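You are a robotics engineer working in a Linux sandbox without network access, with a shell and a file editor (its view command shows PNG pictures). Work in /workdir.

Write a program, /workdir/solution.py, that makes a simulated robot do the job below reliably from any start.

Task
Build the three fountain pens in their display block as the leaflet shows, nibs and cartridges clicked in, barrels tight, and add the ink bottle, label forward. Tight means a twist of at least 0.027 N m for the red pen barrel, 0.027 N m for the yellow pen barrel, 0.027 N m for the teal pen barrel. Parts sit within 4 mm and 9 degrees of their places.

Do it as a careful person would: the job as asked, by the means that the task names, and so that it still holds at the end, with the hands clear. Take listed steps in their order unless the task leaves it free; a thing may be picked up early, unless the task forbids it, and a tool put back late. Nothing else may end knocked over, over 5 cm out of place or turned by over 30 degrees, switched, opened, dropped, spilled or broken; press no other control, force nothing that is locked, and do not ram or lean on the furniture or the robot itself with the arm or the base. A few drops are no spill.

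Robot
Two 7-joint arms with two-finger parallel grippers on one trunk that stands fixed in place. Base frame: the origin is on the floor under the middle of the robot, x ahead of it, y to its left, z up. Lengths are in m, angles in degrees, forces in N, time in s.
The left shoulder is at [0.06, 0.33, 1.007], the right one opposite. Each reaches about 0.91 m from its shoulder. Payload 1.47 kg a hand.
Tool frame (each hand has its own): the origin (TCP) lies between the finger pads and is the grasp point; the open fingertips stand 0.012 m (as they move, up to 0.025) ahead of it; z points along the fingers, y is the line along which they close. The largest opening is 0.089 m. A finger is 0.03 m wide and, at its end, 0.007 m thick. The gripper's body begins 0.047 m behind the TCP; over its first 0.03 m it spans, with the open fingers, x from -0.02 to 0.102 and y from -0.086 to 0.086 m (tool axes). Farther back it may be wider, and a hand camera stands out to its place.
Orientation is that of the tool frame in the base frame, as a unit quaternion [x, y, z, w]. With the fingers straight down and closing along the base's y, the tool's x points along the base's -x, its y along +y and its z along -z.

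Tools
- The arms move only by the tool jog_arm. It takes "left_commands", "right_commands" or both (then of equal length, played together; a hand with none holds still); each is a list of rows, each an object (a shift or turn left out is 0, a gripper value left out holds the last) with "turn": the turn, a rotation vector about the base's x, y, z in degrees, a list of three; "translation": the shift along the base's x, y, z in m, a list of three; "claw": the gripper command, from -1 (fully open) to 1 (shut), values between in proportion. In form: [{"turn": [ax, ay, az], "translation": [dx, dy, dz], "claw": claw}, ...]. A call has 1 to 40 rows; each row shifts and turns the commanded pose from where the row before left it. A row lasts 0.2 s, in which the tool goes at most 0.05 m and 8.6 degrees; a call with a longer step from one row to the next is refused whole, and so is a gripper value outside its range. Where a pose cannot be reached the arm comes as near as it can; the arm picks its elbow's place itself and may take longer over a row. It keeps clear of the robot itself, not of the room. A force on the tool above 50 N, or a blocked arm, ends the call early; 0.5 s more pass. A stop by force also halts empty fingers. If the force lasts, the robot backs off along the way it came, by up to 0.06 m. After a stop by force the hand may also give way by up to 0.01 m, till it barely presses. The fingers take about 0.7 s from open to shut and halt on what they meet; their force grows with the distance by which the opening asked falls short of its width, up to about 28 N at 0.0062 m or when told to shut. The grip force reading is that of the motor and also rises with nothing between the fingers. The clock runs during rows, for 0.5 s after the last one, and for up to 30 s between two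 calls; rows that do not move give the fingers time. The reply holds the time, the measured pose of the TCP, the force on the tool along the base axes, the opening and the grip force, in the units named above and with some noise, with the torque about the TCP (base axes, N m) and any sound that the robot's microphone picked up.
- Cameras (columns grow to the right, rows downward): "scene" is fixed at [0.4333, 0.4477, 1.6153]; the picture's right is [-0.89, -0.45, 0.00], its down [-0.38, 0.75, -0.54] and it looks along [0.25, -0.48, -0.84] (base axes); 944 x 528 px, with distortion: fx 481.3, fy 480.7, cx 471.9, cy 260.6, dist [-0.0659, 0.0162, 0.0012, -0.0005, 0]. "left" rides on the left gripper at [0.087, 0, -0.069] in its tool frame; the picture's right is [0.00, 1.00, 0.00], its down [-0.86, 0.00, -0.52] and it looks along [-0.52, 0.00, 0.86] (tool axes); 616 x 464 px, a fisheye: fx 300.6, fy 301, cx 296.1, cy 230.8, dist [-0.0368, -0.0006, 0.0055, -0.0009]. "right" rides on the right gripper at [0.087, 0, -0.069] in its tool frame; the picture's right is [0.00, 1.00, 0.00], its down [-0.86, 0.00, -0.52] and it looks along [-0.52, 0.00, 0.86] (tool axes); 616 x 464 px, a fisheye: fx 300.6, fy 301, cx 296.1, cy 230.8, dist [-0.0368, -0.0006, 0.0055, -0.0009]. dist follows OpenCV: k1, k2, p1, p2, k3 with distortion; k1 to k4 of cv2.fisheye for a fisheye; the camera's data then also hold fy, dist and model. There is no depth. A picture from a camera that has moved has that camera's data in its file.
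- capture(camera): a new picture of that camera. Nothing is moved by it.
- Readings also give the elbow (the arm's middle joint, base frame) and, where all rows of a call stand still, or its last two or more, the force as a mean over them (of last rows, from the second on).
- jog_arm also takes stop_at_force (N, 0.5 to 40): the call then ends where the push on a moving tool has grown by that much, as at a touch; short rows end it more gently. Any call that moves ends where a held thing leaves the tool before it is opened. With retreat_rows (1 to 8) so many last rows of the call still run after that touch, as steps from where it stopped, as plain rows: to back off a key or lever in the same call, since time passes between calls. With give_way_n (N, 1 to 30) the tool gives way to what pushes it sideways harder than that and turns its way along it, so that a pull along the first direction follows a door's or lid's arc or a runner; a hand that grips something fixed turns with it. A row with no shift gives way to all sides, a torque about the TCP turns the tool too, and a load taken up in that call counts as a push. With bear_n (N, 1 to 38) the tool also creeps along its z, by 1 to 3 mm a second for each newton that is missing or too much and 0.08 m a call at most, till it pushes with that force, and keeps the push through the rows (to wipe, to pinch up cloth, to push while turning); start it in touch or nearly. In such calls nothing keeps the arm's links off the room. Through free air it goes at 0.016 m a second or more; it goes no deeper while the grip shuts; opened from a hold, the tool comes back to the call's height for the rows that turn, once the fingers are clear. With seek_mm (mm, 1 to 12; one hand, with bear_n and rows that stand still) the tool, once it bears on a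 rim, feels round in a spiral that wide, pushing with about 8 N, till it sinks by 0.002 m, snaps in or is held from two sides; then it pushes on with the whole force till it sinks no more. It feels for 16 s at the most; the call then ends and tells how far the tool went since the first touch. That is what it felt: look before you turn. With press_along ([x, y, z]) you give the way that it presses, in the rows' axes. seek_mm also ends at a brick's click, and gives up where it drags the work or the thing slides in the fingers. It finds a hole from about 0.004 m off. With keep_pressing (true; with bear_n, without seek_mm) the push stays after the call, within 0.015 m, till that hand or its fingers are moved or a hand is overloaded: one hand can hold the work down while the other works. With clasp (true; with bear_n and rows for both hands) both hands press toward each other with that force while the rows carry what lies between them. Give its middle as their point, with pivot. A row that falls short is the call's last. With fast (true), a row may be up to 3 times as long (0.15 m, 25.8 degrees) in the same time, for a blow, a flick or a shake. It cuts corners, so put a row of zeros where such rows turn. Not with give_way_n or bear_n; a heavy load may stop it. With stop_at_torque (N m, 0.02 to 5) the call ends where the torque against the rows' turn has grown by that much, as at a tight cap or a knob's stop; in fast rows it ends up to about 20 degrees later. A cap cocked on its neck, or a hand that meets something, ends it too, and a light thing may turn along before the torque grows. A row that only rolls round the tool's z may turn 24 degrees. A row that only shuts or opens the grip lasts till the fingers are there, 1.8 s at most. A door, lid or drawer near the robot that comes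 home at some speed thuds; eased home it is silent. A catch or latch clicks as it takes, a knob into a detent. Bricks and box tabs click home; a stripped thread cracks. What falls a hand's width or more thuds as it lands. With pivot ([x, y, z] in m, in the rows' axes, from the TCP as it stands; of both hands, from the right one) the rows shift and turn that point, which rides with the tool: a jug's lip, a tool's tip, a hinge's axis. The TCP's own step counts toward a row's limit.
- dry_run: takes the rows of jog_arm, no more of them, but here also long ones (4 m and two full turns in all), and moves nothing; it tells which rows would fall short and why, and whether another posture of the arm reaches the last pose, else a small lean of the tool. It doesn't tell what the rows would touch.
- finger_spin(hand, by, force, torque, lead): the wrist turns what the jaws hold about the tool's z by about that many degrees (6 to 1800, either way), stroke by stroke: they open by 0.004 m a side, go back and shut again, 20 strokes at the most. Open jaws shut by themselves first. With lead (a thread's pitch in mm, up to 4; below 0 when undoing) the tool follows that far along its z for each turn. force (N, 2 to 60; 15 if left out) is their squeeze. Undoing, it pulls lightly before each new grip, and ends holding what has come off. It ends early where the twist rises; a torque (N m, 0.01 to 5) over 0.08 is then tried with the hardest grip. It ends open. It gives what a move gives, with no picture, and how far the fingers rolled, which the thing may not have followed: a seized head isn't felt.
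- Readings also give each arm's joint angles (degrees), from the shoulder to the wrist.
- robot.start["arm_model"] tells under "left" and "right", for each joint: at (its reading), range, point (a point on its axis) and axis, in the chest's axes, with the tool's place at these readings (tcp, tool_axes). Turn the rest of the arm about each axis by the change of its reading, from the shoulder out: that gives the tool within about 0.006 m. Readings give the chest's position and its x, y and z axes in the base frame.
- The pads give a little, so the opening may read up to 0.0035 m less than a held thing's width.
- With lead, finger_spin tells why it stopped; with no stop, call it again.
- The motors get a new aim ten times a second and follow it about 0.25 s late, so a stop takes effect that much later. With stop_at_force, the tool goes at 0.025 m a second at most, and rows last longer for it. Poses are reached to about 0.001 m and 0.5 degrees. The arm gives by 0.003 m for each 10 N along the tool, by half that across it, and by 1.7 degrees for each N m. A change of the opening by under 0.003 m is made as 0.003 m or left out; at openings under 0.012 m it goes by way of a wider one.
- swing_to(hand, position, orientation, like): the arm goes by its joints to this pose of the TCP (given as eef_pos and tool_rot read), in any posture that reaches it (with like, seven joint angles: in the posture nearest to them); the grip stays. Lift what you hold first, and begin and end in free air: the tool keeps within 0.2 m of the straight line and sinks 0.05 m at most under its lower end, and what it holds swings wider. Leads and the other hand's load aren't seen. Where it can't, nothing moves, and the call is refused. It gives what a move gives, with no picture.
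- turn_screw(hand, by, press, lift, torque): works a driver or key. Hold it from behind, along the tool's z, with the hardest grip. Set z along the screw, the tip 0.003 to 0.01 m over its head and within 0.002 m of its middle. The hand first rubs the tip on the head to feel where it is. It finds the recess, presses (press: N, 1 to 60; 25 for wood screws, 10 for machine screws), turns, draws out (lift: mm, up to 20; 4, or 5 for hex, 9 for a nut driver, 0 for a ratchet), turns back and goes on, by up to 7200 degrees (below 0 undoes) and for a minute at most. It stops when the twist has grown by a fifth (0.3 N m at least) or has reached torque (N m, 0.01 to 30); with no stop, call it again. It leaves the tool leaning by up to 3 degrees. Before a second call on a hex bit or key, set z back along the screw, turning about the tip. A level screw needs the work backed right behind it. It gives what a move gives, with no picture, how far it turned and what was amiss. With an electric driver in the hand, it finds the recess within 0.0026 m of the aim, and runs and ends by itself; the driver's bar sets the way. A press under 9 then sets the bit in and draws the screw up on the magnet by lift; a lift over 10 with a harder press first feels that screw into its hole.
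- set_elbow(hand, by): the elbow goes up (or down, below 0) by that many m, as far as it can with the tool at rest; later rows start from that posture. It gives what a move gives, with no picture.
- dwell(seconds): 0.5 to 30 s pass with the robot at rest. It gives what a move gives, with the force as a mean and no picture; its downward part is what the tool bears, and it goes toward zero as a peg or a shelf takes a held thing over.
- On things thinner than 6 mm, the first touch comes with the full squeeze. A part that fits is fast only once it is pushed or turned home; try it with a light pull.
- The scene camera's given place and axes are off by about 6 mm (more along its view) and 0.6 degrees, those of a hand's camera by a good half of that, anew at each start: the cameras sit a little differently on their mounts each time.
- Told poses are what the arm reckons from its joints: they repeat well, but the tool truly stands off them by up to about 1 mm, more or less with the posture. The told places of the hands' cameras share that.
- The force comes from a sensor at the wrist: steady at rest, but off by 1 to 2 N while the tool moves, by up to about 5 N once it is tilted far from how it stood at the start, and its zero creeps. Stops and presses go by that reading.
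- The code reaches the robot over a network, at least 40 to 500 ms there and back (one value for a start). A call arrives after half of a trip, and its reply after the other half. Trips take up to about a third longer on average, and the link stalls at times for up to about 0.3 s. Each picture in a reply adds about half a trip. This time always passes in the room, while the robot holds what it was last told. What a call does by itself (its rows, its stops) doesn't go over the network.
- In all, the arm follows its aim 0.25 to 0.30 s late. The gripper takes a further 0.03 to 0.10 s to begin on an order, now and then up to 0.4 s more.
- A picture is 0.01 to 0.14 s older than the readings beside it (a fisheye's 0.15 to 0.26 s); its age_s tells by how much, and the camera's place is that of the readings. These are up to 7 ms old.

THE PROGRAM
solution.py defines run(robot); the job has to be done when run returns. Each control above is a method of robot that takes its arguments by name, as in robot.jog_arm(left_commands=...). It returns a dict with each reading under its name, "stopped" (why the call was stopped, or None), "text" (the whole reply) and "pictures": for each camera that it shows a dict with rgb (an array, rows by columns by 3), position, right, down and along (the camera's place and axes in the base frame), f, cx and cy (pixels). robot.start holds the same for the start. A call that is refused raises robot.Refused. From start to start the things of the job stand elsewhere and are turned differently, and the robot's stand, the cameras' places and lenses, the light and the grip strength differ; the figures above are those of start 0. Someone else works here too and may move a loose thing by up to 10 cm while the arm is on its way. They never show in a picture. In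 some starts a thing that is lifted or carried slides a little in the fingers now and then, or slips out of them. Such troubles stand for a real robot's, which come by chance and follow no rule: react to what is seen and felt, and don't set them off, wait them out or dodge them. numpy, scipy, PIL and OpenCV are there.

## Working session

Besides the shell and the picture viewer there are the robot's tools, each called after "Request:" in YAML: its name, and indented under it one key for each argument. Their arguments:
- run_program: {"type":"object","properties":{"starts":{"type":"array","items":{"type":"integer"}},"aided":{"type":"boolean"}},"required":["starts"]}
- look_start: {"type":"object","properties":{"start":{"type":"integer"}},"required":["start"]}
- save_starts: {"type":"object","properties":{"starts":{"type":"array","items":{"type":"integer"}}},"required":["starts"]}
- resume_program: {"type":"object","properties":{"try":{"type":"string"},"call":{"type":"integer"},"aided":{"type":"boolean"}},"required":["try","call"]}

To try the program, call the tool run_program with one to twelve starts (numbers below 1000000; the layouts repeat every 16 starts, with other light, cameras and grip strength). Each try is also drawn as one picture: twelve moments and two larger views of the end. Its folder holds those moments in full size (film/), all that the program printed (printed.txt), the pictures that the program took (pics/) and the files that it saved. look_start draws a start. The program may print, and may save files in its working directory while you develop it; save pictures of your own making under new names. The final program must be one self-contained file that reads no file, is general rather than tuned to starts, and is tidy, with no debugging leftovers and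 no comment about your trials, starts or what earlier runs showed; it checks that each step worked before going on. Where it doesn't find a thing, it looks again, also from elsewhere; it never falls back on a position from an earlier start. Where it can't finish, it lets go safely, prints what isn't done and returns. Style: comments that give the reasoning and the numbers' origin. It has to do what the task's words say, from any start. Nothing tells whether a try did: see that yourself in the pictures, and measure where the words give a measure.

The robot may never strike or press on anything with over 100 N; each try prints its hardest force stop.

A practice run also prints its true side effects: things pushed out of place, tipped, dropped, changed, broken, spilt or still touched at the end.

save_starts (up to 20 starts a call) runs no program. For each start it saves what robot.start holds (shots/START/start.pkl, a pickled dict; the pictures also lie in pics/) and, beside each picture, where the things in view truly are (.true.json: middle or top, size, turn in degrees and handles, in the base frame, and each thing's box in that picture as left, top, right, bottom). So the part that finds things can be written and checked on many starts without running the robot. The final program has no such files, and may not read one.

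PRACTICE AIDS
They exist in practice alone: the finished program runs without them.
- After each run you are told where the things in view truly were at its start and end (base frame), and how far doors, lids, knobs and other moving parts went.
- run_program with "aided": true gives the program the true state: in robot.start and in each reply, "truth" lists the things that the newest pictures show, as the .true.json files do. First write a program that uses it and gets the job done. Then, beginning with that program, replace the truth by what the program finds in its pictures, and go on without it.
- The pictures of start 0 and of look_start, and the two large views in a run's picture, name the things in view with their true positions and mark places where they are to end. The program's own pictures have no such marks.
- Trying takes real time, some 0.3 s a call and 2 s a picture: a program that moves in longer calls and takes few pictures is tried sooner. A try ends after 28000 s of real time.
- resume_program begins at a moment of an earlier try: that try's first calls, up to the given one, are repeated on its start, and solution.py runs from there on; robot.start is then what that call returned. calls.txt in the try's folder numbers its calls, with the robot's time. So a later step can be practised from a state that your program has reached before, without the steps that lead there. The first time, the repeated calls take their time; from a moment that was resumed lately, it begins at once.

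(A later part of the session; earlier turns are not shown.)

```bash
cd /workdir && sed -n 1120,1450p solution.py
```

```text
        for aside, lean in ((-45, 45), (0, 45), (45, 45), (0, 20)):
            work.take_arm(arm)  # straight from one view to the next the wrist would turn over
            arm.stand_off(spot, arm.bearing(spot) + aside, lean, part.clear + 0.01, 0)
            views.append(arm.look())
        for thing in (Block, SteppedRack if arm is work.left else FlatRack):
            work.locate(views[1], thing)
        homes = [at(placed(work.poses[thing], hole), top - part.length / 2) for thing, hole, top in (
            (Block, self.socket, part.built + 0.003), (part.rack, self.slot, part.foot + part.length))]
        return find_stray(views, self.relief(), part, self.colour, homes)

    def find(self):
        """The part's middle and axis. It is looked for where it was lost, then over the rest of the table.
        In plain view it has a likeness of 0.65 or more. Dark holes have up to 0.6, other things 0.4."""
        key, sightings = (self.part, self.colour), []
        for target in [self.work.lost[key], *product((0.62, 0.8), (0, 0.3, -0.3))]:
            score, middle, axis = self.look_round(target)
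            sightings.append((score, middle, axis))
            if score > 0.35 and np.linalg.norm(middle[:2] - target[:2]) > 0.05:
                sightings.append(self.look_round(middle))  # it mostly shows best in the views' middle
            score, middle, axis = max(sightings, key=lambda sighting: sighting[0])
            if score > (0.55 if self.is_in_pen(middle, axis) or self.is_in_slot(middle, axis) else 0.65):
                break
        if score < 0.4:
            raise Unfinished("it is not to be seen")
        self.work.lost[key] = middle
        return middle, axis

    def choose_grip(self, foot, axis):
        """The best arm and grip: one that stands the part up, else one that can lay it down elsewhere.
        Costs from 1000 on rank the kinds of grip; within a kind, square and easy ones come first."""
        part, relief, ways = self.part, self.relief(), []
        for arm, aside, lean in product(self.work.owners.values(), range(-120, 121, 5), range(-25, 61, 5)):
            pose = part, foot, axis, arm.bearing(foot) + aside, lean
            # Leaning back, the hand takes the part near its top, to leave its foot free.
            grips = [(0, Grip(*pose, part.end if lean < 0 else part.pinch))]
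            if grips[0][1].skew < 0.6:
                grips += [(1100, Grip(*pose, place)) for place in (0.008, part.length - 0.008)]
            elif lean > 0:
                grips = [(1150, EndToEnd(*pose, wall_behind)) for wall_behind in (True, False)]
            for cost, grip in grips:
                grip.stands_up &= arm is self.owner and not cost
                if grip.skew < 0.6 and (grip.lies or lean >= 30):
                    if not grip.stands_up:
                        cost = max(cost, 1000) + 10 * max(0, abs(grip.level - 15) - 45)
                    cost += 400 * sum(map(grip.is_like, self.work.failed_grips))
                    cost += 60 * (arm is not self.owner)
                    ways.append((cost + 250 * grip.skew + abs(aside) / 2 + abs(lean - 35), arm, grip))
        for narrower, (_, arm, grip) in product((0, 0.005), sorted(ways, key=lambda way: way[0])):
            if arm.fits(relief, grip.point, grip.azimuth, grip.lean, grip.gap - narrower, grip.width):
                grip.gap -= narrower
                return arm, grip
        raise Unfinished("there is no room for the fingers where it lies")

    def stand_up(self, arm, grip):
        work, relief = self.work, self.relief()
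        thing, hole = (Block, self.socket) if self.part is CAP else (self.part.rack, self.slot)
        point = placed(work.poses[thing], hole) + (grip.hold - 0.012) * UP

        def is_free(azimuth):
            return arm.fits(relief, point - grip.ahead * heading(azimuth), azimuth, grip.upright, arm.gap)

        azimuths = arm.bearing(point) + np.array(sorted(range(-60, 61, 15), key=abs))
        azimuth = next(filter(is_free, azimuths), azimuths[0])
        # Let go on its clip, a cap tips. So it is turned till it goes down, be it at a wrong angle.
        turns = [turned for way in (-1, 1) if self.part is CAP
                 for turned in takewhile(is_free, azimuth + way * np.arange(4, 53, 4))]
        angle = azimuth - work.poses[thing][2]
        inside = work.stand_in(arm, self.part, thing, hole, angle, grip.upright, grip.ahead)
        if inside and turns and arm.foot > Block.floor + 0.008:
            sink_cap(arm, placed(work.poses[Block], hole), turns, grip.upright)
        arm.release(arm.gap + 0.006)

    def lay_down(self, arm, grip):
        """Lay the held part on a free spot, if may be turned so that it can be stood up from there."""
        part, owner, relief = self.part, self.owner, self.relief()
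        lean = np.clip(grip.level, -30, 60)  # a part that is not level then topples
        spots = sorted(product(np.arange(0.57, 0.7, 0.02), np.arange(-0.5, 0.51, 0.025)),
                       key=lambda spot: np.hypot(spot[0] - 0.59, spot[1] - 0.3 * owner.side))
        room = np.mgrid[-0.025:0.026:0.01, -0.06:0.041:0.01, TABLE:1].reshape(3, -1).T
        for ready, spot, turn in product((True, False), spots, (-90, 90, -60, 60, -110, 110, -30, 30)):
            direction = owner.bearing(spot) + turn  # from its foot to its top
            aside = (direction - grip.turn - arm.bearing(spot) + 180) % 360 - 180
            around = placed((*spot, direction), room)
            if abs(aside) > 120 or relief.above(around).min() < 0 or around[:, 0].min() < 0.53:
                continue
            foot = at(spot, TABLE + part.width / 2) - part.pinch * heading(direction)
            then = Grip(part, foot, heading(direction), direction, -25, part.end)
            then.point += 0.015 * heading(owner.bearing(spot))  # to spare, since it may roll a little
            point = at(spot, TABLE + 0.002 + 0.03 * max(0, -np.sin(np.radians(lean))))
            azimuth = arm.bearing(spot) + aside
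            if (arm.reaches(point, azimuth, lean)
                    and (not ready or owner.fits(relief, then.point, direction, -25, 0.045))
                    and arm.fits(relief, point, azimuth, lean, max(0.04, arm.gap + 0.008))):
                tilt = part.length * abs(np.sin(np.radians(grip.level - lean)))
                arm.over(point + (0.025 + tilt) * UP, stance(azimuth, lean))
                arm.feel(point[2] - 0.005 - retreat(arm.gap) - arm.hold, force=2)
                arm.release(min(arm.gap + 0.008, OPENING))
                return
        raise Unfinished("there is no free spot to lay it down")


class Job(Workplace):
    """The steps of the leaflet."""

    def attempt(self, what, step, *arguments):
        """Try a step up to eight times, each from a new look; tells whether it was done."""
        for _ in range(8):
            try:
                step(*arguments)
                return True
            except (Unfinished, self.arm.robot.Refused) as trouble:
                print(f"{what}: {trouble}")
                self.arm.aim_here()
                self.arm.release(np.clip(self.arm.gap + 0.008, 0.03, OPENING))
                self.arm.go_home()
        return False

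    def plan_grip(self, arm, part, slot, socket):
        """The least lean within reach, and the hand's angles to the rack's and the block's facing.
        From 30 degrees on the gripper passes over the part that it holds. Caps and nibs stand in the
        rack turned as they go into the block, so for them both angles are the same."""
        rack, block = self.poses[part.rack], self.poses[Block]
        source = at(placed(rack, slot), part.foot + part.pinch)
        target = at(placed(block, socket), part.entry + part.pinch)
        for lean in range(30, 61):
            for aside in sorted(range(-24, 25, 3), key=abs):
                place = arm.bearing(target) + aside - block[2]
                pick = place if part.rack is SteppedRack else arm.bearing(source) - rack[2]
                ends = (target + 0.008 * UP, target - 0.032 * UP)  # of the way in
                if (arm.reaches(source, rack[2] + pick, lean)
                        and all(arm.reaches(end, block[2] + place, lean) for end in ends)):
                    return pick, place, lean
        raise Unfinished("out of reach")

    def add_part(self, part, colour):
        """Bring a part into its pen and fasten it. After any trouble, first see what has become of it."""
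        try:
            if (part, colour) not in self.lost or not Recovery(self, part, colour).run():
                self.fetch(part, colour)
            {CAP: self.seat, BARREL: self.tighten}.get(part, self.click_in)(part, colour)
        except Unfinished:
            if self.arm.hold or (part, colour) not in self.lost:
                self.lost[part, colour] = self.arm.point
            raise
        self.added.add((part, colour))

    def fetch(self, part, colour):
        """Bring a part from its slot to where it rests in its pen, and keep hold of it."""
        arm, slot = self.take_arm(self.owners[part.rack]), self.slots[part, colour]
        pick, place, lean = self.plan_grip(arm, part, slot, socket_of(colour))
        arm.release(0.03)  # narrow enough to pass between neighbours 0.06 m apart
        self.sight(arm, part.rack, slot, pick, lean, 0.85, part.clear)
        pose = self.poses[part.rack]
        foot = at(placed(pose, slot), part.foot)
        take(arm, foot, stance(pose[2] + pick, lean), part.pinch, part.length, part.width)
        try:
            arm.move(arm.rows(arm.aim + 0.03 * UP, step=0.012))
            self.insert(arm, part, colour, place, lean)
        except Unfinished:
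            if arm.gap > 0.004:  # its slot also stands it upright again
                arm.aim_here()
                self.stand_in(arm, part, part.rack, slot, pick, lean)
                arm.release(arm.gap + 0.006)
            raise

    def insert(self, arm, part, colour, angle, lean):
        hover = part.entry + 0.008 + arm.hold
        view = self.sight(arm, Block, socket_of(colour), angle, lean, max(hover, 0.85), part.clear)
        if abs(arm.gap - part.width) > 0.003:
            raise Unfinished("it slipped from the fingers")
        azimuth, aim = self.poses[Block][2] + angle, placed(self.poses[Block], socket_of(colour))
        if part is BARREL:
            aim = aim - self.barrel_offset(arm, view, colour, azimuth)
        arm.over(at(aim, hover), stance(azimuth, lean))
        if peck(arm, aim, *part.fitting, tries=25 if part is BARREL else 80):
            return
        if part is not BARREL or arm.foot > CARTRIDGE.built:
            raise Unfinished("it does not go in")
        # A touch on the rim can catch the barrel's thread, and then the pen hangs from it. So it is
        # left there: let go, the pen drops back, and the twist will tell whether the barrel is on.
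        arm.move(arm.rows(at(aim, arm.aim[2])))
        arm.feel(part.fitting[2])

    @staticmethod
    def barrel_offset(arm, view, colour, azimuth):
        """Where the held barrel's foot is from the corner; it has only 0.5 mm of play on the nib."""
        rim = Arc(arm.foot, 0.008, PEN_TINTS[colour], range(15, 166, 10))
        whole = View(view.lens, arm.gap, arm.mount, masked=False)
        foot, support = fit([whole], rim, at(arm.point, azimuth), (0.004, 0.002, 0.0015))
        # With much lean the barrel's top hides its foot from the camera.
        return at(foot - arm.point, 0) if support > 0.5 else np.zeros(3)

    def face_pen(self, colour, height, clear):
        """Look at a pen's socket with the nearer arm, which can swing the wider strokes about it. Returns
        that arm, the pen's axis at this height, and the strokes' azimuth, half width and lean."""
        axis = at(placed(self.poses[Block], socket_of(colour)), height)
        arm = self.take_arm(self.nearer_arm(axis))
        azimuth = arm.bearing(axis)
        lean, half = next(((lean, half) for lean in (45, 52, 60) for half in range(48, 23, -4)
                           if arm.reaches(axis, azimuth + half, lean)), (60, 20))
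        arm.release(0.028)
        self.sight(arm, Block, socket_of(colour), azimuth - self.poses[Block][2], 35, clear + 0.005, clear)
        return arm, at(placed(self.poses[Block], socket_of(colour)), height), azimuth, half, lean

    def seat(self, part, colour):
        """See to it that a cap's clip is in the socket's notch. Straight from its slot it is turned right.
        Turned otherwise it rests on its clip, 0.0135 m higher, but it also goes down at 45 and at 135
        degrees to either side. From there it is turned on to the next angle at which it does."""
        socket, recovery = socket_of(colour), Recovery(self, part, colour)
        if self.arm.hold:
            ease_cap_in(self.arm)
        for _ in range(6):
            self.arm.release(0.023)
            if not recovery.is_in_pen(*recovery.look_round(placed(self.poses[Block], socket))[1:]):
                raise Unfinished("it does not go all the way down")
            if (part, colour) not in self.lost:
                return
            # Seen from 0.08 m farther off, the clip stands out from the cap.
            arm = self.take_arm(self.nearer_arm(placed(self.poses[Block], socket)))
            view = self.sight(arm, Block, np.add(socket, (0, -0.08, 0)), 0, 45, 0.85, 0.85)
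            if shows_clip(view, placed(self.poses[Block], socket), colour):
                return
            arm, foot, azimuth, *_ = self.face_pen(colour, Block.floor, 0.84)
            take(arm, foot, stance(azimuth + 44, 58), 0.05, part.length, part.width)  # above the clip
            arm.move(arm.rows(arm.aim + 0.0135 * UP, step=0.006), exact=False)
            if not sink_cap(arm, foot, azimuth + 44 - np.r_[38:55:4, 82:99:4], 58):
                break
        raise Unfinished("its clip does not go into the notch")

    def click_in(self, part, colour):
        """Click a nib or cartridge home; one that is no longer held rests 0.004 m above that."""
        if not self.arm.hold:
            arm, foot, azimuth, _, lean = self.face_pen(colour, part.built + 0.004 - part.length, part.clear)
            take(arm, foot, stance(azimuth, lean), part.pinch, part.length, part.width)
        if not click(self.arm):
            raise Unfinished("it does not click")
        self.arm.release(0.03)

    def tighten(self, part, colour):
        """Screw a barrel down, held 0.037 m under its top."""
        self.arm.release(0.023)
        arm, axis, azimuth, half, lean = self.face_pen(colour, 0.866, part.clear)
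        come_down(arm, axis, stance(azimuth, lean), part.clear)
        tight = screw_down(arm, axis, azimuth, half, lean)
        arm.move(arm.rows(at(axis, arm.aim[2]), stance(azimuth, lean)))
        if not tight:
            raise Unfinished("it does not get tight")

    def straighten(self, colour):
        """A pen can stay leaning by 5 degrees in its socket. Pinched from two sides, it stands upright."""
        arm, axis, azimuth, half, lean = self.face_pen(colour, 0.872, CLEAR)
        arm.release(0.04)  # its tip may be 0.013 m off
        come_down(arm, axis, stance(azimuth, lean), CLEAR)
        for side in (-half, half):
            arm.move(arm.rows(axis, stance(azimuth + side, lean)))
            arm.play(claw(BARREL.width - 0.003) + claw(0.04))
        arm.move(arm.rows(axis, stance(azimuth, lean)))

    def face_label(self, arm):
        """Turn the bottle's pose to the labelled face, of those that the hand can reach."""
        bearing, found = arm.bearing(self.poses[Bottle]), self.poses[Bottle][2]
        for facing in sorted(found + np.array([-90, 0, 90]), key=lambda a: abs(a - bearing))[:2]:
            self.poses[Bottle][2] = facing
            view = self.sight(arm, Bottle, (0, 0, Bottle.middle), 0, 35, 0.86, CLEAR)
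            if shows_label(view, self.poses[Bottle]):
                return
        raise Unfinished("its label is on no side that the hand can reach")

    def add_bottle(self):
        arm, lean = self.take_arm(self.right), 35
        arm.release(0.06)
        try:
            self.find(arm, Bottle)
        except Unfinished:
            return self.inspect()  # it may have slipped into its pocket
        self.face_label(arm)
        # Pinched 8 mm short of its middle, which keeps the gripper's links short of the teal pen.
        pose, short = self.poses[Bottle], 0.008
        take(arm, placed(pose, (0, -short, TABLE)), stance(pose[2], lean), 0.026, 0.064, 0.0347)
        with arm.carrying():
            # Glass is carried only just above the block. But so near the body the wrist may have
            # wound up and not get there; at home it unwinds.
            low, block = Block.top + 0.013, self.poses[Block]
            way = [(placed(block, (Block.pocket, back, z + arm.hold)), stance(block[2], lean))
                   for back, z in ((-0.08, low), (0, low), (0, Block.floor))]
            if not arm.could_follow((at(arm.aim, low + arm.hold), None), *way):
                arm.go_home()
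            self.sight(arm, Block, POCKET, 0, lean, low + arm.hold, low)
            if arm.gap < 0.03:
                raise Unfinished("it slipped from the fingers")
            aim = placed(self.poses[Block], (Block.pocket, -short, Block.top + 0.006 + arm.hold))
            arm.over(aim, stance(self.poses[Block][2], lean))
            if not peck(arm, aim, Block.top, 0.758, Block.floor, play=0.0008):
                raise Unfinished("it does not go into its pocket")
        arm.release(0.043)  # no wider: the teal pen stands 0.055 m from the bottle's middle
        arm.move(arm.rows(at(arm.aim, 0.82), step=0.02))

    def inspect(self):
        """A last look: the pens stand upright in the leaflet's order, and the bottle's label is in front."""
        view = self.sight(self.take_arm(self.right), Block, (0, 0, Block.top), 0, 50, 0.92, CLEAR)
        pose = self.poses[Block]
        feet = placed(pose, [socket_of(colour) for colour in Block.sockets])
        if name_colours(view, feet, 0.83, 0.89, 0.008) != tuple(Block.sockets):
            raise Unfinished("the three barrels do not show in their places")
        if not shows_label(view, at(placed(pose, POCKET), pose[2]), in_pocket=True):
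            raise Unfinished("the bottle's label does not show in its place")
        for colour, foot in zip(Block.sockets, feet):
            if not stands_straight(view, foot, colour):
                self.straighten(colour)
                raise Unfinished(f"the {colour} pen did not stand straight")


def run(robot):
    job, undone = Job(robot), []
    for arm in (job.left, job.right):
        arm.swing_home()
    surveyed = {rack: job.attempt(rack.name, job.survey, rack) for rack in (SteppedRack, FlatRack)}
    pens = list(Block.sockets)  # those that are right so far; nothing is built on a failed step
    for part in PARTS:
        # Each arm begins at the far socket, so that it never works across a part that it has set.
        for colour in list(Block.sockets)[::-1 if part.rack is SteppedRack else 1]:
            what = f"{colour} {part.name}"
            if not (colour in pens and surveyed[part.rack] and job.attempt(what, job.add_part, part, colour)):
                pens = [pen for pen in pens if pen != colour]
                undone.append(what)
    if not (Block in job.poses and job.attempt(Bottle.name, job.add_bottle)):
        undone.append(Bottle.name)
    if not undone and not job.attempt("last look", job.inspect):
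        undone.append("the last look did not confirm the work")
    job.arm.go_home()
    print("Not done: " + ", ".join(undone) if undone else "Done.")
```

Request:
run_program:
  starts: [133,134,135,136,137,138,139,140,141,142,143,144]
  aided: false

```text
start 133: the program ran to its end; ended at 1307 s after 562 calls; force stops 0; side effects: none; picture: runs/073_start133/film.png
truly, at the start (base frame, m): pen display block middle [0.792, 0.004, 0.756], turned -102.0 degrees; red pen cap middle [0.634, 0.202, 0.775], turned -71.0 degrees; yellow pen cap middle [0.653, 0.145, 0.775], turned -71.0 degrees; teal pen cap middle [0.615, 0.259, 0.775], turned -71.0 degrees; square ink bottle middle [0.575, -0.245, 0.77], turned -49.0 degrees; red nib unit middle [0.595, 0.125, 0.785], turned -71.0 degrees; red ink cartridge middle [0.682, -0.353, 0.769], turned -107.0 degrees; red pen barrel middle [0.756, -0.312, 0.785], turned -107.0 degrees; yellow nib unit middle [0.556, 0.239, 0.785], turned -71.0 degrees; yellow ink cartridge middle [0.699, -0.295, 0.769], turned -107.0 degrees; yellow pen barrel middle [0.739, -0.37, 0.785], turned -107.0 degrees; teal nib unit middle [0.576, 0.182, 0.785], turned -71.0 degrees; teal ink cartridge middle [0.716, -0.238, 0.769], turned -107.0 degrees; teal pen barrel middle [0.773, -0.255, 0.785], turned -107.0 degrees; pen parts rack middle [0.607, 0.193, 0.765], turned -71.0 degrees
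truly, at the end (base frame, m): pen display block middle [0.792, 0.004, 0.756], turned -102.0 degrees; red pen cap middle [0.809, 0.093, 0.781], turned -101.0 degrees; yellow pen cap middle [0.797, 0.034, 0.781], turned -102.0 degrees; teal pen cap middle [0.785, -0.025, 0.781], turned -105.0 degrees; square ink bottle middle [0.775, -0.079, 0.78], turned -102.0 degrees; red nib unit middle [0.811, 0.092, 0.808], turned -103.0 degrees; red pen barrel middle [0.811, 0.092, 0.858], turned -79.0 degrees; yellow nib unit middle [0.798, 0.034, 0.808], turned -104.0 degrees; yellow pen barrel middle [0.798, 0.034, 0.858], turned -80.0 degrees; teal nib unit middle [0.786, -0.026, 0.808], turned -105.0 degrees; teal ink cartridge middle [0.786, -0.026, 0.836], turned -95.0 degrees; teal pen barrel middle [0.786, -0.026, 0.858], turned -93.0 degrees; pen parts rack middle [0.607, 0.193, 0.765], turned -71.0 degrees; pen parts rack middle [0.728, -0.304, 0.75], turned -107.0 degrees
Done.

start 134: the program ran to its end; ended at 1023 s after 526 calls; force stops 0; side effects: none; picture: runs/073_start134/film.png
truly, at the start (base frame, m): pen display block middle [0.767, -0.022, 0.756], turned -113.0 degrees; red pen cap middle [0.685, 0.245, 0.775], turned -91.0 degrees; yellow pen cap middle [0.684, 0.185, 0.775], turned -91.0 degrees; teal pen cap middle [0.686, 0.305, 0.775], turned -91.0 degrees; square ink bottle middle [0.57, -0.24, 0.77], turned -80.0 degrees; red nib unit middle [0.622, 0.186, 0.785], turned -91.0 degrees; red ink cartridge middle [0.735, -0.347, 0.769], turned -68.0 degrees; red pen barrel middle [0.768, -0.268, 0.785], turned -68.0 degrees; yellow nib unit middle [0.624, 0.306, 0.785], turned -91.0 degrees; yellow ink cartridge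 middle [0.712, -0.291, 0.769], turned -68.0 degrees; yellow pen barrel middle [0.79, -0.324, 0.785], turned -68.0 degrees; teal nib unit middle [0.623, 0.246, 0.785], turned -91.0 degrees; teal ink cartridge middle [0.69, -0.235, 0.769], turned -68.0 degrees; teal pen barrel middle [0.745, -0.213, 0.785], turned -68.0 degrees; pack of birthday cards middle [0.566, -0.87, 0.95], turned -90.0 degrees; pack of birthday cards middle [0.7, -0.737, 0.95], turned 180.0 degrees
truly, at the end (base frame, m): pen display block middle [0.767, -0.022, 0.756], turned -113.0 degrees; red pen cap middle [0.801, 0.062, 0.781], turned -112.0 degrees; yellow pen cap middle [0.777, 0.006, 0.781], turned -113.0 degrees; teal pen cap middle [0.754, -0.049, 0.781], turned -115.0 degrees; square ink bottle middle [0.734, -0.101, 0.78], turned -112.0 degrees; red nib unit middle [0.802, 0.061, 0.808], turned -113.0 degrees; red pen barrel middle [0.802, 0.061, 0.858], turned -46.0 degrees; yellow nib unit middle [0.778, 0.006, 0.808], turned -104.0 degrees; yellow pen barrel middle [0.778, 0.006, 0.858], turned -49.0 degrees; teal nib unit middle [0.755, -0.05, 0.808], turned -117.0 degrees; teal ink cartridge middle [0.755, -0.05, 0.836], turned -59.0 degrees; teal pen barrel middle [0.755, -0.05, 0.858], turned -59.0 degrees; pen parts rack middle [0.656, 0.245, 0.765], turned -91.0 degrees; pen parts rack middle [0.74, -0.28, 0.75], turned -68.0 degrees
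Done.

start 135: the program ran to its end; ended at 997 s after 502 calls; force stops 0; side effects: none; picture: runs/073_start135/film.png
truly, at the start (base frame, m): pen display block middle [0.777, -0.014, 0.756], turned -102.0 degrees; red pen cap middle [0.641, 0.163, 0.775], turned -90.0 degrees; yellow pen cap middle [0.641, 0.103, 0.775], turned -90.0 degrees; teal pen cap middle [0.641, 0.223, 0.775], turned -90.0 degrees; square ink bottle middle [0.6, -0.116, 0.77], turned -96.0 degrees; red nib unit middle [0.58, 0.103, 0.785], turned -90.0 degrees; red ink cartridge middle [0.716, -0.372, 0.769], turned -76.0 degrees; red pen barrel middle [0.76, -0.3, 0.785], turned -76.0 degrees; yellow nib unit middle [0.58, 0.223, 0.785], turned -90.0 degrees; yellow ink cartridge middle [0.702, -0.314, 0.769], turned -76.0 degrees; yellow pen barrel middle [0.775, -0.358, 0.785], turned -76.0 degrees; teal nib unit middle [0.58, 0.163, 0.785], turned -90.0 degrees; teal ink cartridge middle [0.687, -0.256, 0.769], turned -76.0 degrees; teal pen barrel middle [0.745, -0.241, 0.785], turned -76.0 degrees
truly, at the end (base frame, m): pen display block middle [0.777, -0.014, 0.756], turned -102.0 degrees; red pen cap middle [0.795, 0.074, 0.781], turned -102.0 degrees; yellow pen cap middle [0.781, 0.015, 0.781], turned -101.0 degrees; teal pen cap middle [0.769, -0.043, 0.781], turned -105.0 degrees; square ink bottle middle [0.76, -0.098, 0.78], turned -102.0 degrees; red nib unit middle [0.796, 0.074, 0.808], turned -98.0 degrees; red pen barrel middle [0.796, 0.074, 0.858], turned -48.0 degrees; yellow nib unit middle [0.783, 0.015, 0.808], turned -103.0 degrees; yellow pen barrel middle [0.783, 0.015, 0.858], turned -49.0 degrees; teal nib unit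 middle [0.77, -0.044, 0.808], turned -105.0 degrees; teal ink cartridge middle [0.77, -0.044, 0.836], turned -63.0 degrees; teal pen barrel middle [0.77, -0.044, 0.858], turned -64.0 degrees; pen parts rack middle [0.613, 0.163, 0.765], turned -90.0 degrees; pen parts rack middle [0.731, -0.307, 0.75], turned -76.0 degrees
Done.

start 136: the program ran to its end; ended at 1030 s after 479 calls; force stops 0; side effects: none; picture: runs/073_start136/film.png
truly, at the start (base frame, m): pen display block middle [0.696, -0.015, 0.756], turned -66.0 degrees; red pen cap middle [0.691, 0.27, 0.775], turned -63.0 degrees; yellow pen cap middle [0.718, 0.216, 0.775], turned -63.0 degrees; teal pen cap middle [0.664, 0.323, 0.775], turned -63.0 degrees; square ink bottle middle [0.56, -0.081, 0.77], turned -45.0 degrees; red nib unit middle [0.663, 0.188, 0.785], turned -63.0 degrees; red ink cartridge middle [0.701, -0.354, 0.769], turned -113.0 degrees; red pen barrel middle [0.78, -0.322, 0.785], turned -113.0 degrees; yellow nib unit middle [0.609, 0.295, 0.785], turned -63.0 degrees; yellow ink cartridge middle [0.724, -0.298, 0.769], turned -113.0 degrees; yellow pen barrel middle [0.756, -0.377, 0.785], turned -113.0 degrees; teal nib unit middle [0.636, 0.242, 0.785], turned -63.0 degrees; teal ink cartridge middle [0.748, -0.243, 0.769], turned -113.0 degrees; teal pen barrel middle [0.803, -0.267, 0.785], turned -113.0 degrees
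truly, at the end (base frame, m): pen display block middle [0.696, -0.015, 0.756], turned -66.0 degrees; red pen cap middle [0.658, 0.067, 0.781], turned -66.0 degrees; yellow pen cap middle [0.682, 0.012, 0.781], turned -67.0 degrees; teal pen cap middle [0.706, -0.043, 0.781], turned -65.0 degrees; square ink bottle middle [0.732, -0.092, 0.78], turned -66.0 degrees; red nib unit middle [0.659, 0.067, 0.808], turned -66.0 degrees; red pen barrel middle [0.659, 0.067, 0.858], turned -78.0 degrees; yellow nib unit middle [0.684, 0.012, 0.808], turned -68.0 degrees; yellow pen barrel middle [0.684, 0.012, 0.858], turned -79.0 degrees; teal nib unit middle [0.707, -0.042, 0.808], turned -64.0 degrees; teal ink cartridge middle [0.707, -0.042, 0.836], turned -94.0 degrees; teal pen barrel middle [0.707, -0.042, 0.858], turned -91.0 degrees; pen parts rack middle [0.666, 0.259, 0.765], turned -64.0 degrees; pen parts rack middle [0.752, -0.31, 0.75], turned -113.0 degrees
Done.

start 137: the program ran to its end; ended at 1109 s after 497 calls; force stops 0; side effects: none; picture: runs/073_start137/film.png
truly, at the start (base frame, m): pen display block middle [0.723, 0.003, 0.756], turned -78.0 degrees; red pen cap middle [0.71, 0.291, 0.775], turned -104.0 degrees; yellow pen cap middle [0.695, 0.233, 0.775], turned -104.0 degrees; teal pen cap middle [0.724, 0.35, 0.775], turned -104.0 degrees; square ink bottle middle [0.562, -0.156, 0.77], turned -38.0 degrees; red nib unit middle [0.636, 0.248, 0.785], turned -104.0 degrees; red ink cartridge middle [0.675, -0.321, 0.769], turned -88.0 degrees; red pen barrel middle [0.733, -0.259, 0.785], turned -88.0 degrees; yellow nib unit middle [0.664, 0.364, 0.785], turned -104.0 degrees; yellow ink cartridge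 middle [0.673, -0.261, 0.769], turned -88.0 degrees; yellow pen barrel middle [0.735, -0.319, 0.785], turned -88.0 degrees; teal nib unit middle [0.65, 0.306, 0.785], turned -104.0 degrees; teal ink cartridge middle [0.671, -0.201, 0.769], turned -88.0 degrees; teal pen barrel middle [0.731, -0.199, 0.785], turned -88.0 degrees; pen parts rack middle [0.703, -0.26, 0.75], turned -88.0 degrees
truly, at the end (base frame, m): pen display block middle [0.723, 0.003, 0.756], turned -78.0 degrees; red pen cap middle [0.701, 0.09, 0.781], turned -75.0 degrees; yellow pen cap middle [0.715, 0.032, 0.781], turned -79.0 degrees; teal pen cap middle [0.727, -0.027, 0.781], turned -78.0 degrees; square ink bottle middle [0.741, -0.08, 0.78], turned -78.0 degrees; red nib unit middle [0.703, 0.091, 0.808], turned -74.0 degrees; red pen barrel middle [0.703, 0.091, 0.858], turned -57.0 degrees; yellow nib unit middle [0.717, 0.033, 0.808], turned -78.0 degrees; yellow pen barrel middle [0.717, 0.033, 0.858], turned -60.0 degrees; teal nib unit middle [0.728, -0.027, 0.808], turned -78.0 degrees; teal ink cartridge middle [0.728, -0.027, 0.836], turned -78.0 degrees; teal pen barrel middle [0.728, -0.027, 0.858], turned -75.0 degrees; pen parts rack middle [0.682, 0.298, 0.765], turned -104.0 degrees; pen parts rack middle [0.703, -0.26, 0.75], turned -88.0 degrees
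Done.

start 138: the program ran to its end; ended at 1157 s after 523 calls; force stops 0; side effects: none; picture: runs/073_start138/film.png
truly, at the start (base frame, m): pen display block middle [0.696, -0.012, 0.756], turned -97.0 degrees; red pen cap middle [0.646, 0.237, 0.775], turned -87.0 degrees; yellow pen cap middle [0.649, 0.177, 0.775], turned -87.0 degrees; teal pen cap middle [0.642, 0.296, 0.775], turned -87.0 degrees; square ink bottle middle [0.55, -0.202, 0.77], turned -77.0 degrees; red nib unit middle [0.588, 0.173, 0.785], turned -87.0 degrees; red ink cartridge middle [0.706, -0.311, 0.769], turned -105.0 degrees; red pen barrel middle [0.779, -0.269, 0.785], turned -105.0 degrees; yellow nib unit middle [0.58, 0.293, 0.785], turned -87.0 degrees; yellow ink cartridge middle [0.721, -0.254, 0.769], turned -105.0 degrees; yellow pen barrel middle [0.764, -0.327, 0.785], turned -105.0 degrees; teal nib unit middle [0.584, 0.233, 0.785], turned -87.0 degrees; teal ink cartridge middle [0.737, -0.196, 0.769], turned -105.0 degrees; teal pen barrel middle [0.795, -0.211, 0.785], turned -105.0 degrees; pen parts rack middle [0.617, 0.235, 0.765], turned -87.0 degrees; pen parts rack middle [0.75, -0.261, 0.75], turned -105.0 degrees
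truly, at the end (base frame, m): pen display block middle [0.696, -0.012, 0.756], turned -97.0 degrees; red pen cap middle [0.705, 0.078, 0.781], turned -99.0 degrees; yellow pen cap middle [0.698, 0.018, 0.781], turned -96.0 degrees; teal pen cap middle [0.691, -0.042, 0.781], turned -98.0 degrees; square ink bottle middle [0.687, -0.097, 0.78], turned -97.0 degrees; red nib unit middle [0.706, 0.078, 0.808], turned -97.0 degrees; red pen barrel middle [0.706, 0.078, 0.858], turned -78.0 degrees; yellow nib unit middle [0.7, 0.018, 0.808], turned -97.0 degrees; yellow pen barrel middle [0.7, 0.018, 0.858], turned -78.0 degrees; teal nib unit middle [0.692, -0.042, 0.808], turned -102.0 degrees; teal ink cartridge middle [0.692, -0.042, 0.836], turned -95.0 degrees; teal pen barrel middle [0.692, -0.042, 0.858], turned -93.0 degrees; pen parts rack middle [0.617, 0.233, 0.765], turned -87.0 degrees; pen parts rack middle [0.75, -0.261, 0.75], turned -105.0 degrees
Done.

start 139: the program ran to its end; ended at 1058 s after 517 calls; force stops 0; side effects: none; picture: runs/073_start139/film.png
truly, at the start (base frame, m): pen display block middle [0.749, -0.017, 0.756], turned -93.0 degrees; red pen cap middle [0.742, 0.247, 0.775], turned -74.0 degrees; yellow pen cap middle [0.759, 0.189, 0.775], turned -74.0 degrees; teal pen cap middle [0.725, 0.304, 0.775], turned -74.0 degrees; square ink bottle middle [0.572, -0.232, 0.77], turned -86.0 degrees; red nib unit middle [0.7, 0.172, 0.785], turned -74.0 degrees; red ink cartridge middle [0.675, -0.335, 0.769], turned -96.0 degrees; red pen barrel middle [0.741, -0.282, 0.785], turned -96.0 degrees; yellow nib unit middle [0.666, 0.287, 0.785], turned -74.0 degrees; yellow ink cartridge middle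 [0.681, -0.275, 0.769], turned -96.0 degrees; yellow pen barrel middle [0.734, -0.342, 0.785], turned -96.0 degrees; teal nib unit middle [0.683, 0.229, 0.785], turned -74.0 degrees; teal ink cartridge middle [0.688, -0.216, 0.769], turned -96.0 degrees; teal pen barrel middle [0.747, -0.222, 0.785], turned -96.0 degrees; pen parts rack middle [0.711, -0.279, 0.75], turned -96.0 degrees
truly, at the end (base frame, m): pen display block middle [0.749, -0.017, 0.756], turned -93.0 degrees; red pen cap middle [0.752, 0.073, 0.781], turned -92.0 degrees; yellow pen cap middle [0.749, 0.013, 0.781], turned -93.0 degrees; teal pen cap middle [0.746, -0.047, 0.781], turned -93.0 degrees; square ink bottle middle [0.745, -0.103, 0.78], turned -92.0 degrees; red nib unit middle [0.754, 0.073, 0.808], turned -90.0 degrees; red pen barrel middle [0.754, 0.073, 0.858], turned -68.0 degrees; yellow nib unit middle [0.751, 0.013, 0.808], turned -92.0 degrees; yellow pen barrel middle [0.751, 0.013, 0.858], turned -68.0 degrees; teal nib unit middle [0.747, -0.047, 0.808], turned -88.0 degrees; teal ink cartridge middle [0.747, -0.047, 0.836], turned -81.0 degrees; teal pen barrel middle [0.747, -0.047, 0.858], turned -80.0 degrees; pen parts rack middle [0.714, 0.238, 0.765], turned -74.0 degrees; pen parts rack middle [0.711, -0.28, 0.75], turned -96.0 degrees
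Done.

start 140: the program ran to its end; ended at 963 s after 497 calls; force stops 0; side effects: none; picture: runs/073_start140/film.png
truly, at the start (base frame, m): pen display block middle [0.699, -0.007, 0.756], turned -64.0 degrees; red pen cap middle [0.765, 0.283, 0.775], turned -89.0 degrees; yellow pen cap middle [0.765, 0.223, 0.775], turned -89.0 degrees; teal pen cap middle [0.764, 0.343, 0.775], turned -89.0 degrees; square ink bottle middle [0.574, -0.195, 0.77], turned -64.0 degrees; red nib unit middle [0.704, 0.223, 0.785], turned -89.0 degrees; red ink cartridge middle [0.664, -0.343, 0.769], turned -103.0 degrees; red pen barrel middle [0.736, -0.299, 0.785], turned -103.0 degrees; yellow nib unit middle [0.702, 0.343, 0.785], turned -89.0 degrees; yellow ink cartridge middle [0.677, -0.285, 0.769], turned -103.0 degrees; yellow pen barrel middle [0.722, -0.357, 0.785], turned -103.0 degrees; teal nib unit middle [0.703, 0.283, 0.785], turned -89.0 degrees; teal ink cartridge middle [0.691, -0.227, 0.769], turned -103.0 degrees; teal pen barrel middle [0.749, -0.24, 0.785], turned -103.0 degrees
truly, at the end (base frame, m): pen display block middle [0.699, -0.007, 0.756], turned -64.0 degrees; red pen cap middle [0.658, 0.074, 0.781], turned -58.0 degrees; yellow pen cap middle [0.684, 0.019, 0.781], turned -66.0 degrees; teal pen cap middle [0.71, -0.035, 0.781], turned -62.0 degrees; square ink bottle middle [0.737, -0.084, 0.78], turned -64.0 degrees; red nib unit middle [0.659, 0.074, 0.808], turned -58.0 degrees; red pen barrel middle [0.659, 0.074, 0.858], turned -64.0 degrees; yellow nib unit middle [0.685, 0.02, 0.808], turned -65.0 degrees; yellow pen barrel middle [0.685, 0.02, 0.858], turned -72.0 degrees; teal nib unit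 middle [0.711, -0.034, 0.808], turned -62.0 degrees; teal ink cartridge middle [0.711, -0.034, 0.836], turned -85.0 degrees; teal pen barrel middle [0.711, -0.034, 0.858], turned -83.0 degrees; pen parts rack middle [0.706, -0.292, 0.75], turned -103.0 degrees; pen parts rack middle [0.736, 0.283, 0.765], turned -89.0 degrees
Done.

start 141: the program ran to its end; ended at 1118 s after 501 calls; force stops 0; side effects: none; picture: runs/073_start141/film.png
truly, at the start (base frame, m): pen display block middle [0.711, -0.015, 0.756], turned -85.0 degrees; red pen cap middle [0.709, 0.289, 0.775], turned -61.0 degrees; yellow pen cap middle [0.738, 0.237, 0.775], turned -61.0 degrees; teal pen cap middle [0.68, 0.341, 0.775], turned -61.0 degrees; square ink bottle middle [0.586, -0.099, 0.77], turned -78.0 degrees; red nib unit middle [0.684, 0.206, 0.785], turned -61.0 degrees; red ink cartridge middle [0.701, -0.328, 0.769], turned -80.0 degrees; red pen barrel middle [0.75, -0.259, 0.785], turned -80.0 degrees; yellow nib unit middle [0.626, 0.311, 0.785], turned -61.0 degrees; yellow ink cartridge middle [0.69, -0.269, 0.769], turned -80.0 degrees; yellow pen barrel middle [0.76, -0.318, 0.785], turned -80.0 degrees; teal nib unit middle [0.655, 0.259, 0.785], turned -61.0 degrees; teal ink cartridge middle [0.68, -0.21, 0.769], turned -80.0 degrees; teal pen barrel middle [0.739, -0.2, 0.785], turned -80.0 degrees
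truly, at the end (base frame, m): pen display block middle [0.711, -0.015, 0.756], turned -85.0 degrees; red pen cap middle [0.7, 0.074, 0.781], turned -83.0 degrees; yellow pen cap middle [0.707, 0.015, 0.781], turned -84.0 degrees; teal pen cap middle [0.711, -0.045, 0.781], turned -86.0 degrees; square ink bottle middle [0.718, -0.101, 0.78], turned -85.0 degrees; red nib unit middle [0.702, 0.074, 0.808], turned -81.0 degrees; red pen barrel middle [0.702, 0.074, 0.858], turned -48.0 degrees; yellow nib unit middle [0.708, 0.015, 0.808], turned -83.0 degrees; yellow pen barrel middle [0.708, 0.015, 0.858], turned -50.0 degrees; teal nib unit middle [0.712, -0.045, 0.808], turned -86.0 degrees; teal ink cartridge middle [0.712, -0.045, 0.836], turned -70.0 degrees; teal pen barrel middle [0.712, -0.045, 0.858], turned -69.0 degrees; pen parts rack middle [0.684, 0.275, 0.765], turned -61.0 degrees; pen parts rack middle [0.72, -0.266, 0.75], turned -79.0 degrees
Done.

start 142: the program ran to its end; ended at 1099 s after 513 calls; force stops 0; side effects: none; picture: runs/073_start142/film.png
truly, at the start (base frame, m): pen display block middle [0.773, 0.016, 0.756], turned -113.0 degrees; red pen cap middle [0.628, 0.145, 0.775], turned -100.0 degrees; yellow pen cap middle [0.617, 0.086, 0.775], turned -100.0 degrees; teal pen cap middle [0.638, 0.204, 0.775], turned -100.0 degrees; square ink bottle middle [0.548, -0.064, 0.77], turned -80.0 degrees; red nib unit middle [0.557, 0.097, 0.785], turned -100.0 degrees; red ink cartridge middle [0.689, -0.288, 0.769], turned -109.0 degrees; red pen barrel middle [0.765, -0.25, 0.785], turned -109.0 degrees; yellow nib unit middle [0.578, 0.215, 0.785], turned -100.0 degrees; yellow ink cartridge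 middle [0.708, -0.231, 0.769], turned -109.0 degrees; yellow pen barrel middle [0.746, -0.307, 0.785], turned -109.0 degrees; teal nib unit middle [0.567, 0.156, 0.785], turned -100.0 degrees; teal ink cartridge middle [0.727, -0.174, 0.769], turned -109.0 degrees; teal pen barrel middle [0.784, -0.193, 0.785], turned -109.0 degrees; pen parts rack middle [0.6, 0.15, 0.765], turned -100.0 degrees; pen parts rack middle [0.736, -0.241, 0.75], turned -109.0 degrees
truly, at the end (base frame, m): pen display block middle [0.773, 0.016, 0.756], turned -113.0 degrees; red pen cap middle [0.807, 0.1, 0.781], turned -115.0 degrees; yellow pen cap middle [0.783, 0.044, 0.781], turned -116.0 degrees; teal pen cap middle [0.759, -0.011, 0.781], turned -116.0 degrees; square ink bottle middle [0.74, -0.062, 0.78], turned -113.0 degrees; red pen barrel middle [0.808, 0.099, 0.858], turned -88.0 degrees; yellow nib unit middle [0.784, 0.044, 0.808], turned -115.0 degrees; yellow pen barrel middle [0.784, 0.044, 0.858], turned -82.0 degrees; teal nib unit middle [0.76, -0.011, 0.808], turned -116.0 degrees; teal ink cartridge middle [0.76, -0.011, 0.836], turned -101.0 degrees; teal pen barrel middle [0.76, -0.011, 0.858], turned -99.0 degrees; pen parts rack middle [0.6, 0.15, 0.765], turned -100.0 degrees; pen parts rack middle [0.736, -0.241, 0.75], turned -108.0 degrees
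Done.

start 143: the program ran to its end; ended at 1041 s after 526 calls; force stops 0; side effects: none; picture: runs/073_start143/film.png
truly, at the start (base frame, m): pen display block middle [0.762, -0.009, 0.756], turned -65.0 degrees; red pen cap middle [0.622, 0.197, 0.775], turned -94.0 degrees; yellow pen cap middle [0.618, 0.137, 0.775], turned -94.0 degrees; teal pen cap middle [0.627, 0.256, 0.775], turned -94.0 degrees; square ink bottle middle [0.586, -0.255, 0.77], turned -70.0 degrees; red nib unit middle [0.556, 0.142, 0.785], turned -94.0 degrees; red ink cartridge middle [0.668, -0.308, 0.769], turned -110.0 degrees; red pen barrel middle [0.745, -0.273, 0.785], turned -110.0 degrees; yellow nib unit middle [0.566, 0.261, 0.785], turned -94.0 degrees; yellow ink cartridge middle [0.689, -0.252, 0.769], turned -110.0 degrees; yellow pen barrel middle [0.724, -0.329, 0.785], turned -110.0 degrees; teal nib unit middle [0.561, 0.201, 0.785], turned -94.0 degrees; teal ink cartridge middle [0.71, -0.195, 0.769], turned -110.0 degrees; teal pen barrel middle [0.766, -0.216, 0.785], turned -110.0 degrees; pack of birthday cards middle [0.566, -0.87, 0.95], turned -90.0 degrees; pen parts rack middle [0.594, 0.199, 0.765], turned -94.0 degrees
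truly, at the end (base frame, m): pen display block middle [0.762, -0.009, 0.756], turned -65.0 degrees; red pen cap middle [0.721, 0.072, 0.781], turned -67.0 degrees; yellow pen cap middle [0.748, 0.018, 0.781], turned -65.0 degrees; teal pen cap middle [0.773, -0.037, 0.781], turned -66.0 degrees; square ink bottle middle [0.798, -0.087, 0.78], turned -65.0 degrees; red nib unit middle [0.722, 0.072, 0.808], turned -67.0 degrees; red pen barrel middle [0.722, 0.072, 0.858], turned -85.0 degrees; yellow nib unit middle [0.749, 0.019, 0.808], turned -66.0 degrees; yellow pen barrel middle [0.749, 0.019, 0.858], turned -80.0 degrees; teal nib unit middle [0.774, -0.036, 0.808], turned -66.0 degrees; teal ink cartridge middle [0.774, -0.036, 0.836], turned -99.0 degrees; teal pen barrel middle [0.774, -0.036, 0.858], turned -96.0 degrees; pen parts rack middle [0.593, 0.199, 0.765], turned -95.0 degrees; pen parts rack middle [0.717, -0.263, 0.75], turned -110.0 degrees
Done.

start 144: the program ran to its end; ended at 1050 s after 541 calls; force stops 0; side effects: none; picture: runs/073_start144/film.png
truly, at the start (base frame, m): pen display block middle [0.775, 0.008, 0.756], turned -94.0 degrees; red pen cap middle [0.712, 0.273, 0.775], turned -105.0 degrees; yellow pen cap middle [0.697, 0.215, 0.775], turned -105.0 degrees; teal pen cap middle [0.727, 0.331, 0.775], turned -105.0 degrees; square ink bottle middle [0.578, -0.17, 0.77], turned -58.0 degrees; red nib unit middle [0.637, 0.231, 0.785], turned -105.0 degrees; red ink cartridge middle [0.705, -0.338, 0.769], turned -84.0 degrees; red pen barrel middle [0.758, -0.272, 0.785], turned -84.0 degrees; yellow nib unit middle [0.668, 0.347, 0.785], turned -105.0 degrees; yellow ink cartridge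 middle [0.699, -0.278, 0.769], turned -84.0 degrees; yellow pen barrel middle [0.765, -0.331, 0.785], turned -84.0 degrees; teal nib unit middle [0.652, 0.289, 0.785], turned -105.0 degrees; teal ink cartridge middle [0.692, -0.219, 0.769], turned -84.0 degrees; teal pen barrel middle [0.752, -0.212, 0.785], turned -84.0 degrees; pen parts rack middle [0.684, 0.281, 0.765], turned -105.0 degrees
truly, at the end (base frame, m): pen display block middle [0.775, 0.008, 0.756], turned -94.0 degrees; red pen cap middle [0.778, 0.097, 0.781], turned -93.0 degrees; yellow pen cap middle [0.774, 0.038, 0.781], turned -93.0 degrees; teal pen cap middle [0.771, -0.022, 0.781], turned -96.0 degrees; square ink bottle middle [0.769, -0.076, 0.78], turned -94.0 degrees; red nib unit middle [0.779, 0.097, 0.808], turned -93.0 degrees; red pen barrel middle [0.779, 0.097, 0.858], turned -57.0 degrees; yellow nib unit middle [0.776, 0.038, 0.808], turned -95.0 degrees; yellow pen barrel middle [0.776, 0.038, 0.858], turned -56.0 degrees; teal nib unit middle [0.773, -0.022, 0.808], turned -94.0 degrees; teal ink cartridge middle [0.773, -0.022, 0.836], turned -71.0 degrees; teal pen barrel middle [0.773, -0.022, 0.858], turned -70.0 degrees; pen parts rack middle [0.684, 0.281, 0.765], turned -105.0 degrees; pen parts rack middle [0.729, -0.275, 0.75], turned -84.0 degrees
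Done.
```

```bash
cd /workdir && ls runs/073_start134 && cat runs/073_start134/printed.txt | head -20; ls runs/073_start134/film; grep -l . runs/073_*/printed.txt | xargs wc -l; ls dev | head -100
```

```text
calls.txt
film
film.png
pics
printed.txt
solution.py
Done.
00_0s.png
01_45s.png
02_83s.png
03_111s.png
04_172s.png
05_249s.png
06_348s.png
07_484s.png
08_666s.png
09_781s.png
10_914s.png
11_1023s.png
 1 runs/073_start133/printed.txt
 1 runs/073_start134/printed.txt
 1 runs/073_start135/printed.txt
 1 runs/073_start136/printed.txt
 1 runs/073_start137/printed.txt
 1 runs/073_start138/printed.txt
 1 runs/073_start139/printed.txt
 1 runs/073_start140/printed.txt
 1 runs/073_start141/printed.txt
 1 runs/073_start142/printed.txt
 1 runs/073_start143/printed.txt
 1 runs/073_start144/printed.txt
12 total
aided1.py
bot.py
cam.py
data.py
ed.py
endst.py
exp1.py
exp2.py
exp3.py
exp4.py
exp5.py
exp6.py
feet.py
gather.py
gather2.py
head.py
ik.py
instrument.py
kin.py
last.pkl
lastlook.py
lib.py
mont.py
notes.sh
pecks.py
sights.pkl
snap.py
stats.py
sv.py
t1.py
t10.py
t11.py
t12.py
t13.py
t14.py
t15.py
t16.py
t17.py
t18.py
t2.py
t20.py
t21.py
t22.py
t23.py
t24.py
t25.py
t26.py
t3.py
t30.py
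t31.py
t32.py
t33.py
t34.py
t35.py
t35b.py
t35c.py
t36.py
t37.py
t38.py
t39.py
t4.py
t40.py
t41.py
t42.py
t43.py
t44.py
t45.py
t46.py
t47.py
t48.py
t5.py
t6.py
t7.py
t8.py
t9.py
trk.py
tw.py
vt.py
x1.py
x10.py
x11.py
x12.py
x13.py
x14.py
x15.py
x16.py
x17.py
x18.py
x19.py
x2.py
x20.py
x3.py
x4.py
x5.py
x6.py
x7.py
x8.py
x9.py
```

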